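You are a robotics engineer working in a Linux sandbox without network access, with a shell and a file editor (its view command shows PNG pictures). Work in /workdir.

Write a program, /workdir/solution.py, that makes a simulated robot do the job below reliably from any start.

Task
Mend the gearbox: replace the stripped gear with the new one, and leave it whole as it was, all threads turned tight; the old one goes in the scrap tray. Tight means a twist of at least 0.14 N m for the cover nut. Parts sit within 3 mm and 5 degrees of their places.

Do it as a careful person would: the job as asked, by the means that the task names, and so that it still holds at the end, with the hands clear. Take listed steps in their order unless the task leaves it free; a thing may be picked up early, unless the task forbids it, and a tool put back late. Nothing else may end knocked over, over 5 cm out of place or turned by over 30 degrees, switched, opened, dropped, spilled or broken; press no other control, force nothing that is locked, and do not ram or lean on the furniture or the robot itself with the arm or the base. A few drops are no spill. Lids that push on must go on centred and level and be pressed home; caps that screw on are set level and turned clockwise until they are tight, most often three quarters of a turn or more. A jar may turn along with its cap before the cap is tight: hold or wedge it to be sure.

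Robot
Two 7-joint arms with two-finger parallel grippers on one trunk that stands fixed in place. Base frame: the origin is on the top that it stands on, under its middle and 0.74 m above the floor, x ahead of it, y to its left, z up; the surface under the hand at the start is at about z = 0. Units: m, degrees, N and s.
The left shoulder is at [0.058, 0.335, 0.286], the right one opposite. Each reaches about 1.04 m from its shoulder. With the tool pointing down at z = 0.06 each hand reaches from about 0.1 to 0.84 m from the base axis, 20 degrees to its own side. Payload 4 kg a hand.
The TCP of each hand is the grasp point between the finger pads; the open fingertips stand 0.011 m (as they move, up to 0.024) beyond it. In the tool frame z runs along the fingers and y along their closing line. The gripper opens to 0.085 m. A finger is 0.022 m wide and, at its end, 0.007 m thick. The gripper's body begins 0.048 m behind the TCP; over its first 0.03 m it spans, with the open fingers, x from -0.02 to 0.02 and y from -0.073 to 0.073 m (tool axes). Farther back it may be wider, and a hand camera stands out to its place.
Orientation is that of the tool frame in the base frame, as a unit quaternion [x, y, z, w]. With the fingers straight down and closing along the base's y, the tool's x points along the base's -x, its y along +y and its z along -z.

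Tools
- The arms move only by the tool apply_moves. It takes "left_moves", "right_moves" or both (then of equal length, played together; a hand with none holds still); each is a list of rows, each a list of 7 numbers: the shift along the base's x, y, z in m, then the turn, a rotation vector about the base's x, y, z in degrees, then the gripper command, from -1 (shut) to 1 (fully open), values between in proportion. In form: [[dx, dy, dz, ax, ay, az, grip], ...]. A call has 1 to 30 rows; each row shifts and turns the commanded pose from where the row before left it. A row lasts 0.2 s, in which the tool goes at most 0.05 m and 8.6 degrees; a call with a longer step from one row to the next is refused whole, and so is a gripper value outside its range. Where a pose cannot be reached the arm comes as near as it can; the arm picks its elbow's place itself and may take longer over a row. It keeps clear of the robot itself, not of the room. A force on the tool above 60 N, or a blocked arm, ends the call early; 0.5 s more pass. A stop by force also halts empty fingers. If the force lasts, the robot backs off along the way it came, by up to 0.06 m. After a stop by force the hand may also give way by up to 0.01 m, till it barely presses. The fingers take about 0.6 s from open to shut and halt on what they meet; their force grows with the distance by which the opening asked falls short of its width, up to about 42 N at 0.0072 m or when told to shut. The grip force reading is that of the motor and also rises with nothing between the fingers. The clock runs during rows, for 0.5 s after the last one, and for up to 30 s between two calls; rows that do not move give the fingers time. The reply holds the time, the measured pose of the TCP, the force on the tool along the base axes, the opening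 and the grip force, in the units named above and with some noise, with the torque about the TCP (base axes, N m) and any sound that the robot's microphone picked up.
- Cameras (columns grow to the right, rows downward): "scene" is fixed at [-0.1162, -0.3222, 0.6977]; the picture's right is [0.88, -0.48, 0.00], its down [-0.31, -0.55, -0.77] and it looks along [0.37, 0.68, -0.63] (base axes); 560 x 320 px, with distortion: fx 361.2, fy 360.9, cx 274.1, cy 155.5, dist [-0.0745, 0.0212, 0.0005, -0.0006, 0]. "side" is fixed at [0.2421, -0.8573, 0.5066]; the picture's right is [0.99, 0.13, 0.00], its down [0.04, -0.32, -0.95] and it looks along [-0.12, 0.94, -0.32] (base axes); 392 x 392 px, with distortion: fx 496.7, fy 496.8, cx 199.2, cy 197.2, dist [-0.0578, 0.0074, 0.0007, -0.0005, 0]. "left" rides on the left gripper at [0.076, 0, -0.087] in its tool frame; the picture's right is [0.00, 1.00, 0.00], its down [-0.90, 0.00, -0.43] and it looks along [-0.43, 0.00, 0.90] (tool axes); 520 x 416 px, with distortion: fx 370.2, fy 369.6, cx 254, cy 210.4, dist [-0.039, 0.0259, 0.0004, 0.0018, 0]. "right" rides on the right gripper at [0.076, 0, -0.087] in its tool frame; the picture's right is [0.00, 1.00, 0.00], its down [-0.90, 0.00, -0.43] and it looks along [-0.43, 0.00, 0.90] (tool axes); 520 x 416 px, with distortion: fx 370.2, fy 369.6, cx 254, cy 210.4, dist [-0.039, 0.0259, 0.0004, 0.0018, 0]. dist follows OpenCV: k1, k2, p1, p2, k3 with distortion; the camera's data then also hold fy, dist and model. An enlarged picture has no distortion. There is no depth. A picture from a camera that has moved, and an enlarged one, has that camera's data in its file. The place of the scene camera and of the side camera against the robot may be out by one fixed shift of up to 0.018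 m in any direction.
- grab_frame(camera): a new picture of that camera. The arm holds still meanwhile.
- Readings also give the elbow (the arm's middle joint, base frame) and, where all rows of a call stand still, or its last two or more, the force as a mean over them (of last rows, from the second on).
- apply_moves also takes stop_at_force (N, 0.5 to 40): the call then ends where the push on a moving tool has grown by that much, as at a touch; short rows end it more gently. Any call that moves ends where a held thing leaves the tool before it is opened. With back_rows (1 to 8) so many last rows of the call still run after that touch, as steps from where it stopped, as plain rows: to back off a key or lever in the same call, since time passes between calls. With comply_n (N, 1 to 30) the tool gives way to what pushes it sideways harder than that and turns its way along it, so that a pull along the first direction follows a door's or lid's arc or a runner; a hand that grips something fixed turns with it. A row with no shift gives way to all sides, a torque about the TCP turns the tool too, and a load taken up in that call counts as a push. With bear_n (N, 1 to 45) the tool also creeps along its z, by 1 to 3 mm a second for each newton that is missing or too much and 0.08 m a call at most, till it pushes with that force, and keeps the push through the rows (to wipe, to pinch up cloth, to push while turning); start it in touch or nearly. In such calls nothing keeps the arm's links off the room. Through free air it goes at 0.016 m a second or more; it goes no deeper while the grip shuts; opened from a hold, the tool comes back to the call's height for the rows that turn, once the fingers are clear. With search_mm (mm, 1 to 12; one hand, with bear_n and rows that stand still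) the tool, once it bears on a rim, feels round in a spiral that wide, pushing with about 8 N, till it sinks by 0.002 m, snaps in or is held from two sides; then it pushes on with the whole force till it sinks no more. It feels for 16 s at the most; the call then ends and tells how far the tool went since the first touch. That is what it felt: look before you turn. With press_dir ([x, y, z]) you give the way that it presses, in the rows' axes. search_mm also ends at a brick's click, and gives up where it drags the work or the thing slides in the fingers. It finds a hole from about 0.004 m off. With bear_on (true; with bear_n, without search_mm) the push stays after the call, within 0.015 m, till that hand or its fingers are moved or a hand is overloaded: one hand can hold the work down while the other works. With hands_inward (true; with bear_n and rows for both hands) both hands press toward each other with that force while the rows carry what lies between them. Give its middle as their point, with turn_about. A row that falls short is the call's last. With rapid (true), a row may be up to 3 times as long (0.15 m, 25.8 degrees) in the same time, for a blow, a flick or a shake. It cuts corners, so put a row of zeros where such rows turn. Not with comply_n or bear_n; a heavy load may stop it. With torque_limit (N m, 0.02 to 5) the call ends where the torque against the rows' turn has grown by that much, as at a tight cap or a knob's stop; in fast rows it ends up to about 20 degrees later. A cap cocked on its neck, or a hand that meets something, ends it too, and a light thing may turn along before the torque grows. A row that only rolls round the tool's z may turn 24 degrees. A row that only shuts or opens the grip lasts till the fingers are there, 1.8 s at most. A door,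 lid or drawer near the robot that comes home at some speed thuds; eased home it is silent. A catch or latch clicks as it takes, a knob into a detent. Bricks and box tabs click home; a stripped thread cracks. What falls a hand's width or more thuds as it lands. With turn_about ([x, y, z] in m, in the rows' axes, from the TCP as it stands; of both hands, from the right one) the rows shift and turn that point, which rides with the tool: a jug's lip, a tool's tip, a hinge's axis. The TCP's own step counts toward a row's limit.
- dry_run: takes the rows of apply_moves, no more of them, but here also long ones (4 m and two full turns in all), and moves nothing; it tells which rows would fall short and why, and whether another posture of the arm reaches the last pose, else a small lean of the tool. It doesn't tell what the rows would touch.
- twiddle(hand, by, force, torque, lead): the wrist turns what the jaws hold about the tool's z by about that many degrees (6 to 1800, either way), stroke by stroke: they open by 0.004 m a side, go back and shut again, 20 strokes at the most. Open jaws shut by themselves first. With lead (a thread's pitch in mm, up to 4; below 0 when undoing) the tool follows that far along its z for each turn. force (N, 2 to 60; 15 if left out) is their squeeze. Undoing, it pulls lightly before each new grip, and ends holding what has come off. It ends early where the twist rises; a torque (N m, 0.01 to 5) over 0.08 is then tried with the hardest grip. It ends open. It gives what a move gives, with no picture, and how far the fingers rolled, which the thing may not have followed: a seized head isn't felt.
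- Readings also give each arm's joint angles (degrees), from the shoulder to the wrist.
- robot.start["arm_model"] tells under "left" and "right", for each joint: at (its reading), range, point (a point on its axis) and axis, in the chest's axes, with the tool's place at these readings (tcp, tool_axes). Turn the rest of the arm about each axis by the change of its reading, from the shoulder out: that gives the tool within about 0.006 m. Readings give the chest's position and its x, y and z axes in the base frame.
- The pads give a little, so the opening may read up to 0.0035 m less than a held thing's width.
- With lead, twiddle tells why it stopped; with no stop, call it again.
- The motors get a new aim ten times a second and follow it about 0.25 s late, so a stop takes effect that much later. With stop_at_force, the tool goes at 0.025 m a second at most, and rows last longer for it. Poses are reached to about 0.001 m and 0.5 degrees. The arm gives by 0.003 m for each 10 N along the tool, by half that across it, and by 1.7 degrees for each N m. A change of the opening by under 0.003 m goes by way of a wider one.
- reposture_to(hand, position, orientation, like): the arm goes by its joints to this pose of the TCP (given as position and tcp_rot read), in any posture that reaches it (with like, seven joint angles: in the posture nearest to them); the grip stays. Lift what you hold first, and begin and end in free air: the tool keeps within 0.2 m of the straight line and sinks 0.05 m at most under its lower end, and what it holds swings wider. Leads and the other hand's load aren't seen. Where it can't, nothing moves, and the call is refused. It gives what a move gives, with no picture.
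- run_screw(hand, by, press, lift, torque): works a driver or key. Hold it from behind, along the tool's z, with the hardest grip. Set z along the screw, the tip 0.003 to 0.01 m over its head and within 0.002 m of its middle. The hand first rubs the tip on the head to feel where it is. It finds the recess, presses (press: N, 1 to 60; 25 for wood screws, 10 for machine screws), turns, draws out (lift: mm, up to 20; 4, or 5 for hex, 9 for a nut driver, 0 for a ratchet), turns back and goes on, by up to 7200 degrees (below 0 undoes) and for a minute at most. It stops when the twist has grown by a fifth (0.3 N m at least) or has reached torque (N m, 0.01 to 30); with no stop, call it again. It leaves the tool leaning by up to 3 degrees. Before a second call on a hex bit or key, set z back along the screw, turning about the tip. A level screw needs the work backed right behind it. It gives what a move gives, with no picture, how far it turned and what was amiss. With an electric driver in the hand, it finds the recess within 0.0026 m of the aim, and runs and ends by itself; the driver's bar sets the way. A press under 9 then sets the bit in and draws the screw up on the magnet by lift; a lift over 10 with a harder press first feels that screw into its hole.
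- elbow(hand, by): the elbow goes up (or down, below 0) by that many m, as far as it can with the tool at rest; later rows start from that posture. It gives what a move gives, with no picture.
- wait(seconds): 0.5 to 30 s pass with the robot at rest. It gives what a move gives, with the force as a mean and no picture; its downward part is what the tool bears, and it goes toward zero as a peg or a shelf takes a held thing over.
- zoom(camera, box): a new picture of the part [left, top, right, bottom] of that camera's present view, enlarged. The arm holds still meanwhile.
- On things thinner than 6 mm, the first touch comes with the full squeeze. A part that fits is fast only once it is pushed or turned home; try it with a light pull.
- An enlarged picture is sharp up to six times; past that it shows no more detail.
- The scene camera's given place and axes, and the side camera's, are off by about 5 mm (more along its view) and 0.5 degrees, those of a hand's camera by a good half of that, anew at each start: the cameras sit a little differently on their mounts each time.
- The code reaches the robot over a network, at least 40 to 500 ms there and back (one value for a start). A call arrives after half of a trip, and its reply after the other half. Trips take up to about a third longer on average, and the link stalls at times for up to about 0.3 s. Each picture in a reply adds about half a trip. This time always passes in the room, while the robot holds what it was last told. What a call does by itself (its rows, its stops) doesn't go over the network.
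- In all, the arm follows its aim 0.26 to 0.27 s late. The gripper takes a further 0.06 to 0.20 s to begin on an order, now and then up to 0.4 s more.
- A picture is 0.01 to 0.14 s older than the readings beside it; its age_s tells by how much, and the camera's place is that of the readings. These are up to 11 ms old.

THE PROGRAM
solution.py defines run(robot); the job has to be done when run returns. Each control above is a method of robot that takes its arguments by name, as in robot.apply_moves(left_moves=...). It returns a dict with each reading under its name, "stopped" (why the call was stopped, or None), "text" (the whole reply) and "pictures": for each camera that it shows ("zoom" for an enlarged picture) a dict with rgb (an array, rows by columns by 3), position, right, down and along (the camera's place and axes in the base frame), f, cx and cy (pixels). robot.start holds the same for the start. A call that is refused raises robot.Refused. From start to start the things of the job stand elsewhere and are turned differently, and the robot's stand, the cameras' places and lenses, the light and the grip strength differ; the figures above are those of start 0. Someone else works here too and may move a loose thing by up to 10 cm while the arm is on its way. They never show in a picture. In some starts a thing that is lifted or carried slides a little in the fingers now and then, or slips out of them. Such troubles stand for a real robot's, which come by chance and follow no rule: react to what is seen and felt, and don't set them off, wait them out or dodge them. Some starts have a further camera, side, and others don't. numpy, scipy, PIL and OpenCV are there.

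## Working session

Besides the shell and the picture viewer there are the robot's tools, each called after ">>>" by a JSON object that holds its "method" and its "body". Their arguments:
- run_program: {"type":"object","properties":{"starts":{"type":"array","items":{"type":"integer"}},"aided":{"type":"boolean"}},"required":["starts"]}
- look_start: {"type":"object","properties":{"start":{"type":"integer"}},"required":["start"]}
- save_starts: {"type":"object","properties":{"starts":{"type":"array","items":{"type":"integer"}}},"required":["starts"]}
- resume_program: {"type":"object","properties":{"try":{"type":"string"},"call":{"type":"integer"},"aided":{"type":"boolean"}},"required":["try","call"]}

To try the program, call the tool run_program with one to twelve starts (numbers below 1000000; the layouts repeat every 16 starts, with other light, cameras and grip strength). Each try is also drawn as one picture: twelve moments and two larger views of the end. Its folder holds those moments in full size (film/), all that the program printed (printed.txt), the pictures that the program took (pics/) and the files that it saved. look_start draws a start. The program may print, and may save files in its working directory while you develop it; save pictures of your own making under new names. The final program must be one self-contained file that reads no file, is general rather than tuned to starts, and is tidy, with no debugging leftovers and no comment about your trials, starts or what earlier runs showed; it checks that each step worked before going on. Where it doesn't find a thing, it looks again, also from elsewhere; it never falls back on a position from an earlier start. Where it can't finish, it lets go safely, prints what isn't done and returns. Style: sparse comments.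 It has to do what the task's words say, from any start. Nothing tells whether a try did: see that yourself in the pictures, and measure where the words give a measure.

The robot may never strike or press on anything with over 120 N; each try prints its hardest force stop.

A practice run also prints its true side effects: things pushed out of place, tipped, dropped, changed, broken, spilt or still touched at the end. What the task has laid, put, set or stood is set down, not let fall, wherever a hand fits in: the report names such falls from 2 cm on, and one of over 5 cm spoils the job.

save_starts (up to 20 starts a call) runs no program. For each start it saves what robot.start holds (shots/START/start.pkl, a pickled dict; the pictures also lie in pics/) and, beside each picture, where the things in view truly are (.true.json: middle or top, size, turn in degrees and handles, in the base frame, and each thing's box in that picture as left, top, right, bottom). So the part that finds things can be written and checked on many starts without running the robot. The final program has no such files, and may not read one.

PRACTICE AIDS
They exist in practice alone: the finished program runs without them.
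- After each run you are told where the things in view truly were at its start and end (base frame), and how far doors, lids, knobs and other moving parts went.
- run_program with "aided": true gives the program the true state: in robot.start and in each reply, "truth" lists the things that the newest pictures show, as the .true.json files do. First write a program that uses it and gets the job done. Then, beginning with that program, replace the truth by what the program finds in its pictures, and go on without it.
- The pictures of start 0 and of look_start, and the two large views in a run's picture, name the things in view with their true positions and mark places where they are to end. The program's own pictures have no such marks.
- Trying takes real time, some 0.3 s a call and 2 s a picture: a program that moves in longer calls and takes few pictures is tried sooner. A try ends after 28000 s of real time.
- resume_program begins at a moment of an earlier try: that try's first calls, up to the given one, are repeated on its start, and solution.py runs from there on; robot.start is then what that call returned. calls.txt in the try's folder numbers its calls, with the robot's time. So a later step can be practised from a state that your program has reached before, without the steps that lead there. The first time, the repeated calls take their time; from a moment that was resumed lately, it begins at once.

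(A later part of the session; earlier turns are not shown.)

>>> {"method": "run_program", "body": {"starts": [112,113,114,115,116,117,118,119,120,121,122,123]}}

```text
start 112: the program ran to its end; ended at 699 s after 374 calls; force stops 0; side effects: none; picture: runs/055_start112/film.png
truly, at the start (base frame, m): new gear middle [0.262, 0.419, 0.024], turned -95.0 degrees; clutch spindle middle [0.16, 0.173, 0.057], turned -90.0 degrees; gear cover middle [0.16, 0.19, 0.058], turned -90.0 degrees; cover nut middle [0.16, 0.228, 0.069], turned -90.0 degrees; stripped gear middle [0.16, 0.197, 0.046], turned -90.0 degrees; scrap tray top [0.177, 0.039, 0.004], turned -106.0 degrees; gearbox leaflet middle [0.391, 0.153, 0.133], turned -90.0 degrees; scrap tray middle [0.177, 0.039, 0.013], turned -106.0 degrees; gear block middle [0.17, 0.335, 0.009], turned -90.0 degrees; former cheek middle [0.213, -0.192, 0.02], turned -88.0 degrees; coil former leaflet middle [0.384, -0.36, 0.133], turned -90.0 degrees
truly, at the end (base frame, m): new gear middle [0.16, 0.197, 0.046], turned -93.0 degrees; clutch spindle middle [0.16, 0.172, 0.057], turned -90.0 degrees; gear cover middle [0.159, 0.19, 0.058], turned -90.0 degrees; cover nut middle [0.16, 0.228, 0.069], turned -29.0 degrees; stripped gear middle [0.179, 0.04, 0.028], turned -90.0 degrees; scrap tray top [0.177, 0.039, 0.004], turned -106.0 degrees; gear block middle [0.17, 0.335, 0.009], turned -90.0 degrees; scrap tray middle [0.177, 0.039, 0.013], turned -106.0 degrees; gearbox leaflet middle [0.391, 0.153, 0.133], turned -90.0 degrees; former cheek middle [0.213, -0.192, 0.02], turned -88.0 degrees
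The nut took 4 last strokes at about 0.12 N m.
The gearbox is mended.

start 113: the program ran to its end; ended at 785 s after 376 calls; force stops 0; side effects: none; picture: runs/055_start113/film.png
truly, at the start (base frame, m): new gear middle [0.239, 0.323, 0.024], turned 78.0 degrees; clutch spindle middle [0.16, 0.173, 0.057], turned -90.0 degrees; gear cover middle [0.16, 0.19, 0.058], turned -90.0 degrees; cover nut middle [0.16, 0.228, 0.069], turned -90.0 degrees; stripped gear middle [0.16, 0.197, 0.046], turned -90.0 degrees; scrap tray top [0.011, 0.18, 0.004], turned 171.0 degrees; gearbox leaflet middle [0.39, 0.182, 0.133], turned -89.0 degrees; former cheek middle [0.213, -0.192, 0.02], turned -88.0 degrees; gear block middle [0.17, 0.335, 0.009], turned -90.0 degrees
truly, at the end (base frame, m): new gear middle [0.16, 0.197, 0.046], turned 83.0 degrees; clutch spindle middle [0.16, 0.172, 0.057], turned -91.0 degrees; gear cover middle [0.16, 0.189, 0.058], turned -90.0 degrees; cover nut middle [0.16, 0.228, 0.069], turned 32.0 degrees; stripped gear middle [0.012, 0.181, 0.028], turned -89.0 degrees; scrap tray top [0.011, 0.18, 0.004], turned 171.0 degrees; gear block middle [0.17, 0.335, 0.009], turned -90.0 degrees; scrap tray middle [0.011, 0.18, 0.013], turned 171.0 degrees; gearbox leaflet middle [0.39, 0.182, 0.133], turned -89.0 degrees; former cheek middle [0.213, -0.192, 0.02], turned -88.0 degrees; cheek rest middle [0.125, -0.192, 0.009], turned -90.0 degrees; former cheek middle [0.037, -0.192, 0.02], turned -92.0 degrees
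The nut took 5 last strokes at about 0.17 N m.
The gearbox is mended.

start 114: the program ran to its end; ended at 645 s after 374 calls; force stops 0; side effects: none; picture: runs/055_start114/film.png
truly, at the start (base frame, m): new gear middle [0.241, 0.186, 0.024], turned 70.0 degrees; clutch spindle middle [0.16, 0.173, 0.057], turned -90.0 degrees; gear cover middle [0.16, 0.19, 0.058], turned -90.0 degrees; cover nut middle [0.16, 0.228, 0.069], turned -90.0 degrees; stripped gear middle [0.16, 0.197, 0.046], turned -90.0 degrees; scrap tray top [0.044, 0.172, 0.004], turned -12.0 degrees; gearbox leaflet middle [0.391, 0.178, 0.133], turned -90.0 degrees; former cheek middle [0.213, -0.192, 0.02], turned -88.0 degrees
truly, at the end (base frame, m): new gear middle [0.16, 0.197, 0.046], turned 68.0 degrees; clutch spindle middle [0.16, 0.172, 0.057], turned -91.0 degrees; gear cover middle [0.159, 0.19, 0.058], turned -90.0 degrees; cover nut middle [0.16, 0.228, 0.069], turned 35.0 degrees; stripped gear middle [0.044, 0.172, 0.028], turned -90.0 degrees; scrap tray top [0.044, 0.172, 0.004], turned -12.0 degrees; scrap tray middle [0.044, 0.172, 0.013], turned -12.0 degrees; gear block middle [0.17, 0.335, 0.009], turned -90.0 degrees; gearbox leaflet middle [0.391, 0.178, 0.133], turned -90.0 degrees; former cheek middle [0.125, -0.192, 0.02], turned -90.0 degrees; former cheek middle [0.213, -0.192, 0.02], turned -88.0 degrees; cheek rest middle [0.125, -0.192, 0.009], turned -90.0 degrees; former cheek middle [0.037, -0.192, 0.02], turned -92.0 degrees
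The nut took 8 last strokes at about 0.13 N m.
The gearbox is mended.

start 115: the program ran to its end; ended at 667 s after 369 calls; force stops 0; side effects: none; picture: runs/055_start115/film.png
truly, at the start (base frame, m): new gear middle [0.238, 0.304, 0.024], turned 177.0 degrees; clutch spindle middle [0.16, 0.173, 0.057], turned -90.0 degrees; gear cover middle [0.16, 0.19, 0.058], turned -90.0 degrees; cover nut middle [0.16, 0.228, 0.069], turned -90.0 degrees; stripped gear middle [0.16, 0.197, 0.046], turned -90.0 degrees; scrap tray top [0.141, 0.032, 0.004], turned -103.0 degrees; gearbox leaflet middle [0.384, 0.193, 0.133], turned -89.0 degrees; gear block middle [0.17, 0.335, 0.009], turned -90.0 degrees; scrap tray middle [0.141, 0.032, 0.013], turned -103.0 degrees; former cheek middle [0.213, -0.192, 0.02], turned -88.0 degrees
truly, at the end (base frame, m): new gear middle [0.16, 0.197, 0.046], turned -177.0 degrees; clutch spindle middle [0.16, 0.173, 0.057], turned -90.0 degrees; gear cover middle [0.16, 0.191, 0.058], turned -90.0 degrees; cover nut middle [0.16, 0.228, 0.069], turned 40.0 degrees; stripped gear middle [0.142, 0.032, 0.028], turned -88.0 degrees; scrap tray top [0.141, 0.032, 0.004], turned -103.0 degrees; gearbox leaflet middle [0.384, 0.193, 0.133], turned -89.0 degrees; gear block middle [0.17, 0.335, 0.009], turned -90.0 degrees; scrap tray middle [0.141, 0.032, 0.013], turned -103.0 degrees; former cheek middle [0.125, -0.192, 0.02], turned -90.0 degrees; former cheek middle [0.213, -0.192, 0.02], turned -88.0 degrees; cheek rest middle [0.125, -0.192, 0.009], turned -90.0 degrees; former cheek middle [0.037, -0.192, 0.02], turned -92.0 degrees
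The nut took 7 last strokes at about 0.11 N m.
The gearbox is mended.

start 116: the program ran to its end; ended at 623 s after 361 calls; force stops 0; side effects: none; picture: runs/055_start116/film.png
truly, at the start (base frame, m): new gear middle [0.05, 0.146, 0.024], turned -16.0 degrees; clutch spindle middle [0.16, 0.173, 0.057], turned -90.0 degrees; gear cover middle [0.16, 0.19, 0.058], turned -90.0 degrees; cover nut middle [0.16, 0.228, 0.069], turned -90.0 degrees; stripped gear middle [0.16, 0.197, 0.046], turned -90.0 degrees; scrap tray top [0.123, 0.037, 0.004], turned -91.0 degrees; gearbox leaflet middle [0.36, 0.206, 0.133], turned -85.0 degrees; gear block middle [0.17, 0.335, 0.009], turned -90.0 degrees; scrap tray middle [0.123, 0.037, 0.013], turned -91.0 degrees; former cheek middle [0.213, -0.192, 0.02], turned -88.0 degrees
truly, at the end (base frame, m): new gear middle [0.16, 0.197, 0.046], turned -1.0 degrees; clutch spindle middle [0.16, 0.173, 0.057], turned -90.0 degrees; gear cover middle [0.16, 0.19, 0.058], turned -91.0 degrees; cover nut middle [0.16, 0.228, 0.069], turned 34.0 degrees; stripped gear middle [0.123, 0.039, 0.028], turned -75.0 degrees; scrap tray top [0.123, 0.037, 0.004], turned -91.0 degrees; gearbox leaflet middle [0.36, 0.206, 0.133], turned -85.0 degrees; gear block middle [0.17, 0.335, 0.009], turned -90.0 degrees; scrap tray middle [0.123, 0.037, 0.013], turned -91.0 degrees; former cheek middle [0.125, -0.192, 0.02], turned -90.0 degrees; former cheek middle [0.213, -0.192, 0.02], turned -88.0 degrees; cheek rest middle [0.125, -0.192, 0.009], turned -90.0 degrees; former cheek middle [0.037, -0.192, 0.02], turned -92.0 degrees
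The nut took 6 last strokes at about 0.13 N m.
The gearbox is mended.

start 117: the program ran to its end; ended at 844 s after 581 calls; force stops 0; side effects: none; picture: runs/055_start117/film.png
truly, at the start (base frame, m): new gear middle [0.229, 0.102, 0.024], turned -15.0 degrees; clutch spindle middle [0.16, 0.223, 0.057], turned -90.0 degrees; gear cover middle [0.16, 0.24, 0.058], turned -90.0 degrees; cover nut middle [0.16, 0.278, 0.069], turned -90.0 degrees; stripped gear middle [0.16, 0.247, 0.046], turned -90.0 degrees; scrap tray top [0.071, 0.169, 0.004], turned -8.0 degrees; gearbox leaflet middle [0.385, 0.264, 0.133], turned -88.0 degrees; former cheek middle [0.213, -0.142, 0.02], turned -88.0 degrees; coil former leaflet middle [0.384, -0.31, 0.133], turned -90.0 degrees; former cheek middle [0.125, -0.142, 0.02], turned -90.0 degrees; gear block middle [0.17, 0.385, 0.009], turned -90.0 degrees; cheek rest middle [0.125, -0.142, 0.009], turned -90.0 degrees
truly, at the end (base frame, m): new gear middle [0.16, 0.247, 0.046], turned -15.0 degrees; clutch spindle middle [0.16, 0.222, 0.057], turned -100.0 degrees; gear cover middle [0.16, 0.24, 0.058], turned -90.0 degrees; cover nut middle [0.16, 0.278, 0.069], turned 153.0 degrees; stripped gear middle [0.071, 0.169, 0.028], turned -90.0 degrees; scrap tray top [0.071, 0.169, 0.004], turned -8.0 degrees; scrap tray middle [0.071, 0.169, 0.013], turned -8.0 degrees; gear block middle [0.17, 0.385, 0.009], turned -90.0 degrees; former cheek middle [0.037, -0.142, 0.02], turned -92.0 degrees; gearbox leaflet middle [0.385, 0.264, 0.133], turned -88.0 degrees; former cheek middle [0.125, -0.142, 0.02], turned -90.0 degrees; cheek rest middle [0.125, -0.142, 0.009], turned -90.0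 degrees; former cheek middle [0.213, -0.142, 0.02], turned -88.0 degrees; narrow wedge block middle [0.065, 1.035, 0.009], turned -90.0 degrees
The spindle has slipped out.
The nut is not where it was.
The nut took 4 last strokes at about 0.17 N m.
The gearbox is mended.

start 118: the program ran to its end; ended at 719 s after 378 calls; force stops 0; side effects: none; picture: runs/055_start118/film.png
truly, at the start (base frame, m): new gear middle [0.249, 0.389, 0.024], turned -141.0 degrees; clutch spindle middle [0.16, 0.173, 0.057], turned -90.0 degrees; gear cover middle [0.16, 0.19, 0.058], turned -90.0 degrees; cover nut middle [0.16, 0.228, 0.069], turned -90.0 degrees; stripped gear middle [0.16, 0.197, 0.046], turned -90.0 degrees; scrap tray top [0.209, 0.003, 0.004], turned -124.0 degrees; gearbox leaflet middle [0.389, 0.204, 0.133], turned -90.0 degrees; scrap tray middle [0.209, 0.003, 0.013], turned -124.0 degrees; gear block middle [0.17, 0.335, 0.009], turned -90.0 degrees; former cheek middle [0.213, -0.192, 0.02], turned -88.0 degrees
truly, at the end (base frame, m): new gear middle [0.16, 0.197, 0.046], turned -141.0 degrees; clutch spindle middle [0.16, 0.173, 0.057], turned -120.0 degrees; gear cover middle [0.16, 0.19, 0.058], turned -91.0 degrees; cover nut middle [0.16, 0.228, 0.069], turned 34.0 degrees; stripped gear middle [0.21, 0.002, 0.028], turned -90.0 degrees; scrap tray top [0.209, 0.003, 0.004], turned -124.0 degrees; gear block middle [0.17, 0.335, 0.009], turned -90.0 degrees; gearbox leaflet middle [0.389, 0.204, 0.133], turned -90.0 degrees; scrap tray middle [0.209, 0.003, 0.013], turned -124.0 degrees; former cheek middle [0.125, -0.192, 0.02], turned -90.0 degrees; former cheek middle [0.213, -0.192, 0.02], turned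 -88.0 degrees; cheek rest middle [0.125, -0.192, 0.009], turned -90.0 degrees
The nut took 5 last strokes at about 0.17 N m.
The gearbox is mended.

start 119: the program ran to its end; ended at 687 s after 381 calls; force stops 0; side effects: none; picture: runs/055_start119/film.png
truly, at the start (base frame, m): new gear middle [0.085, 0.101, 0.024], turned -32.0 degrees; clutch spindle middle [0.16, 0.173, 0.057], turned -90.0 degrees; gear cover middle [0.16, 0.19, 0.058], turned -90.0 degrees; cover nut middle [0.16, 0.228, 0.069], turned -90.0 degrees; stripped gear middle [0.16, 0.197, 0.046], turned -90.0 degrees; scrap tray top [0.168, -0.001, 0.004], turned -79.0 degrees; gearbox leaflet middle [0.379, 0.157, 0.133], turned -90.0 degrees; scrap tray middle [0.168, -0.001, 0.013], turned -79.0 degrees; former cheek middle [0.213, -0.192, 0.02], turned -88.0 degrees; gear block middle [0.17, 0.335, 0.009], turned -90.0 degrees; coil former leaflet middle [0.384, -0.36, 0.133], turned -90.0 degrees; former cheek middle [0.125, -0.192, 0.02], turned -90.0 degrees; cheek rest middle [0.125, -0.192, 0.009], turned -90.0 degrees
truly, at the end (base frame, m): new gear middle [0.16, 0.197, 0.046], turned 6.0 degrees; clutch spindle middle [0.16, 0.173, 0.057], turned -90.0 degrees; gear cover middle [0.16, 0.19, 0.058], turned -91.0 degrees; cover nut middle [0.16, 0.228, 0.069], turned 31.0 degrees; stripped gear middle [0.168, 0.0, 0.028], turned -90.0 degrees; scrap tray top [0.168, -0.001, 0.004], turned -79.0 degrees; gearbox leaflet middle [0.379, 0.157, 0.133], turned -90.0 degrees; gear block middle [0.17, 0.335, 0.009], turned -90.0 degrees; scrap tray middle [0.168, -0.001, 0.013], turned -79.0 degrees; former cheek middle [0.125, -0.192, 0.02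], turned -90.0 degrees; former cheek middle [0.213, -0.192, 0.02], turned -88.0 degrees; cheek rest middle [0.125, -0.192, 0.009], turned -90.0 degrees; former cheek middle [0.037, -0.192, 0.02], turned -92.0 degrees
The nut took 7 last strokes at about 0.15 N m.
The gearbox is mended.

start 120: the program ran to its end; ended at 743 s after 395 calls; force stops 0; side effects: none; picture: runs/055_start120/film.png
truly, at the start (base frame, m): new gear middle [0.242, 0.301, 0.024], turned -83.0 degrees; clutch spindle middle [0.16, 0.173, 0.057], turned -90.0 degrees; gear cover middle [0.16, 0.19, 0.058], turned -90.0 degrees; cover nut middle [0.16, 0.228, 0.069], turned -90.0 degrees; stripped gear middle [0.16, 0.197, 0.046], turned -90.0 degrees; scrap tray top [0.175, 0.06, 0.004], turned 11.0 degrees; gearbox leaflet middle [0.384, 0.19, 0.133], turned -90.0 degrees; scrap tray middle [0.175, 0.06, 0.013], turned 11.0 degrees; former cheek middle [0.213, -0.192, 0.02], turned -88.0 degrees; former cheek middle [0.125, -0.192, 0.02], turned -90.0 degrees; cheek rest middle [0.125, -0.192, 0.009], turned -90.0 degrees; gear block middle [0.17, 0.335, 0.009], turned -90.0 degrees; coil former leaflet middle [0.384, -0.36, 0.133], turned -90.0 degrees
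truly, at the end (base frame, m): new gear middle [0.16, 0.197, 0.046], turned -82.0 degrees; clutch spindle middle [0.16, 0.173, 0.057], turned -90.0 degrees; gear cover middle [0.16, 0.19, 0.058], turned -90.0 degrees; cover nut middle [0.16, 0.228, 0.069], turned 34.0 degrees; stripped gear middle [0.175, 0.06, 0.028], turned -90.0 degrees; scrap tray top [0.175, 0.06, 0.004], turned 11.0 degrees; scrap tray middle [0.175, 0.06, 0.013], turned 11.0 degrees; gearbox leaflet middle [0.384, 0.19, 0.133], turned -90.0 degrees; gear block middle [0.17, 0.335, 0.009], turned -90.0 degrees; former cheek middle [0.125, -0.192, 0.02], turned -90.0 degrees; former cheek middle [0.213, -0.192, 0.02], turned -88.0 degrees; cheek rest middle [0.125, -0.192, 0.009], turned -90.0 degrees
The nut took 9 last strokes at about 0.11 N m.
The gearbox is mended.

start 121: the program ran to its end; ended at 623 s after 363 calls; force stops 0; side effects: none; picture: runs/055_start121/film.png
truly, at the start (base frame, m): new gear middle [0.041, 0.111, 0.024], turned -163.0 degrees; clutch spindle middle [0.16, 0.173, 0.057], turned -90.0 degrees; gear cover middle [0.16, 0.19, 0.058], turned -90.0 degrees; cover nut middle [0.16, 0.228, 0.069], turned -90.0 degrees; scrap tray top [0.14, 0.022, 0.004], turned -74.0 degrees; gearbox leaflet middle [0.36, 0.202, 0.133], turned -92.0 degrees; scrap tray middle [0.14, 0.022, 0.013], turned -74.0 degrees; former cheek middle [0.213, -0.192, 0.02], turned -88.0 degrees; former cheek middle [0.125, -0.192, 0.02], turned -90.0 degrees; coil former leaflet middle [0.384, -0.36, 0.133], turned -90.0 degrees; cheek rest middle [0.125, -0.192, 0.009], turned -90.0 degrees
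truly, at the end (base frame, m): new gear middle [0.16, 0.197, 0.046], turned -163.0 degrees; clutch spindle middle [0.16, 0.172, 0.057], turned -90.0 degrees; gear cover middle [0.16, 0.189, 0.058], turned -90.0 degrees; cover nut middle [0.16, 0.228, 0.069], turned -33.0 degrees; stripped gear middle [0.14, 0.023, 0.028], turned -90.0 degrees; scrap tray top [0.14, 0.022, 0.004], turned -74.0 degrees; gearbox leaflet middle [0.36, 0.202, 0.133], turned -92.0 degrees; gear block middle [0.17, 0.335, 0.009], turned -90.0 degrees; scrap tray middle [0.14, 0.022, 0.013], turned -74.0 degrees; former cheek middle [0.125, -0.192, 0.02], turned -90.0 degrees; former cheek middle [0.213, -0.192, 0.02], turned -88.0 degrees; cheek rest middle [0.125, -0.192, 0.009], turned -90.0 degrees; former cheek middle [0.037, -0.192, 0.02], turned -92.0 degrees
The nut took 5 last strokes at about 0.11 N m.
The gearbox is mended.

start 122: the program ran to its end; ended at 819 s after 400 calls; force stops 0; side effects: none; picture: runs/055_start122/film.png
truly, at the start (base frame, m): new gear middle [0.065, 0.218, 0.024], turned -33.0 degrees; clutch spindle middle [0.16, 0.173, 0.057], turned -90.0 degrees; gear cover middle [0.16, 0.19, 0.058], turned -90.0 degrees; cover nut middle [0.16, 0.228, 0.069], turned -90.0 degrees; scrap tray top [0.126, 0.012, 0.004], turned -117.0 degrees; gearbox leaflet middle [0.356, 0.119, 0.133], turned -91.0 degrees; scrap tray middle [0.126, 0.012, 0.013], turned -117.0 degrees; former cheek middle [0.213, -0.192, 0.02], turned -88.0 degrees; former cheek middle [0.125, -0.192, 0.02], turned -90.0 degrees; cheek rest middle [0.125, -0.192, 0.009], turned -90.0 degrees; coil former leaflet middle [0.384, -0.36, 0.133], turned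 -90.0 degrees
truly, at the end (base frame, m): new gear middle [0.16, 0.197, 0.046], turned -28.0 degrees; clutch spindle middle [0.16, 0.172, 0.057], turned -90.0 degrees; gear cover middle [0.16, 0.19, 0.058], turned -91.0 degrees; cover nut middle [0.16, 0.228, 0.069], turned 17.0 degrees; stripped gear middle [0.126, 0.012, 0.028], turned -60.0 degrees; scrap tray top [0.126, 0.012, 0.004], turned -117.0 degrees; gearbox leaflet middle [0.356, 0.119, 0.133], turned -91.0 degrees; gear block middle [0.17, 0.335, 0.009], turned -90.0 degrees; scrap tray middle [0.126, 0.012, 0.013], turned -117.0 degrees; former cheek middle [0.125, -0.192, 0.02], turned -90.0 degrees; former cheek middle [0.213, -0.192, 0.02], turned -88.0 degrees; cheek rest middle [0.125, -0.192, 0.009], turned -90.0 degrees; former cheek middle [0.037, -0.192, 0.02], turned -92.0 degrees
The cover has slipped out.
The nut took 4 last strokes at about 0.11 N m.
The gearbox is mended.

start 123: the program ran to its end; ended at 723 s after 404 calls; force stops 0; side effects: none; picture: runs/055_start123/film.png
truly, at the start (base frame, m): new gear middle [0.081, 0.05, 0.024], turned -161.0 degrees; clutch spindle middle [0.16, 0.173, 0.057], turned -90.0 degrees; gear cover middle [0.16, 0.19, 0.058], turned -90.0 degrees; cover nut middle [0.16, 0.228, 0.069], turned -90.0 degrees; stripped gear middle [0.16, 0.197, 0.046], turned -90.0 degrees; scrap tray top [0.196, 0.071, 0.004], turned -80.0 degrees; gearbox leaflet middle [0.362, 0.207, 0.133], turned -89.0 degrees; scrap tray middle [0.196, 0.071, 0.013], turned -80.0 degrees; gear block middle [0.17, 0.335, 0.009], turned -90.0 degrees; former cheek middle [0.213, -0.192, 0.02], turned -88.0 degrees
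truly, at the end (base frame, m): new gear middle [0.16, 0.197, 0.046], turned -166.0 degrees; clutch spindle middle [0.16, 0.173, 0.057], turned -168.0 degrees; gear cover middle [0.16, 0.19, 0.058], turned -90.0 degrees; cover nut middle [0.16, 0.228, 0.069], turned 38.0 degrees; stripped gear middle [0.195, 0.069, 0.028], turned -90.0 degrees; scrap tray top [0.196, 0.071, 0.004], turned -80.0 degrees; gearbox leaflet middle [0.362, 0.207, 0.133], turned -89.0 degrees; scrap tray middle [0.196, 0.071, 0.013], turned -80.0 degrees; gear block middle [0.17, 0.335, 0.009], turned -90.0 degrees; former cheek middle [0.125, -0.192, 0.02], turned -90.0 degrees; former cheek middle [0.213, -0.192, 0.02], turned -88.0 degrees; cheek rest middle [0.125, -0.192, 0.009], turned -90.0 degrees
The nut took 8 last strokes at about 0.14 N m.
The gearbox is mended.
```

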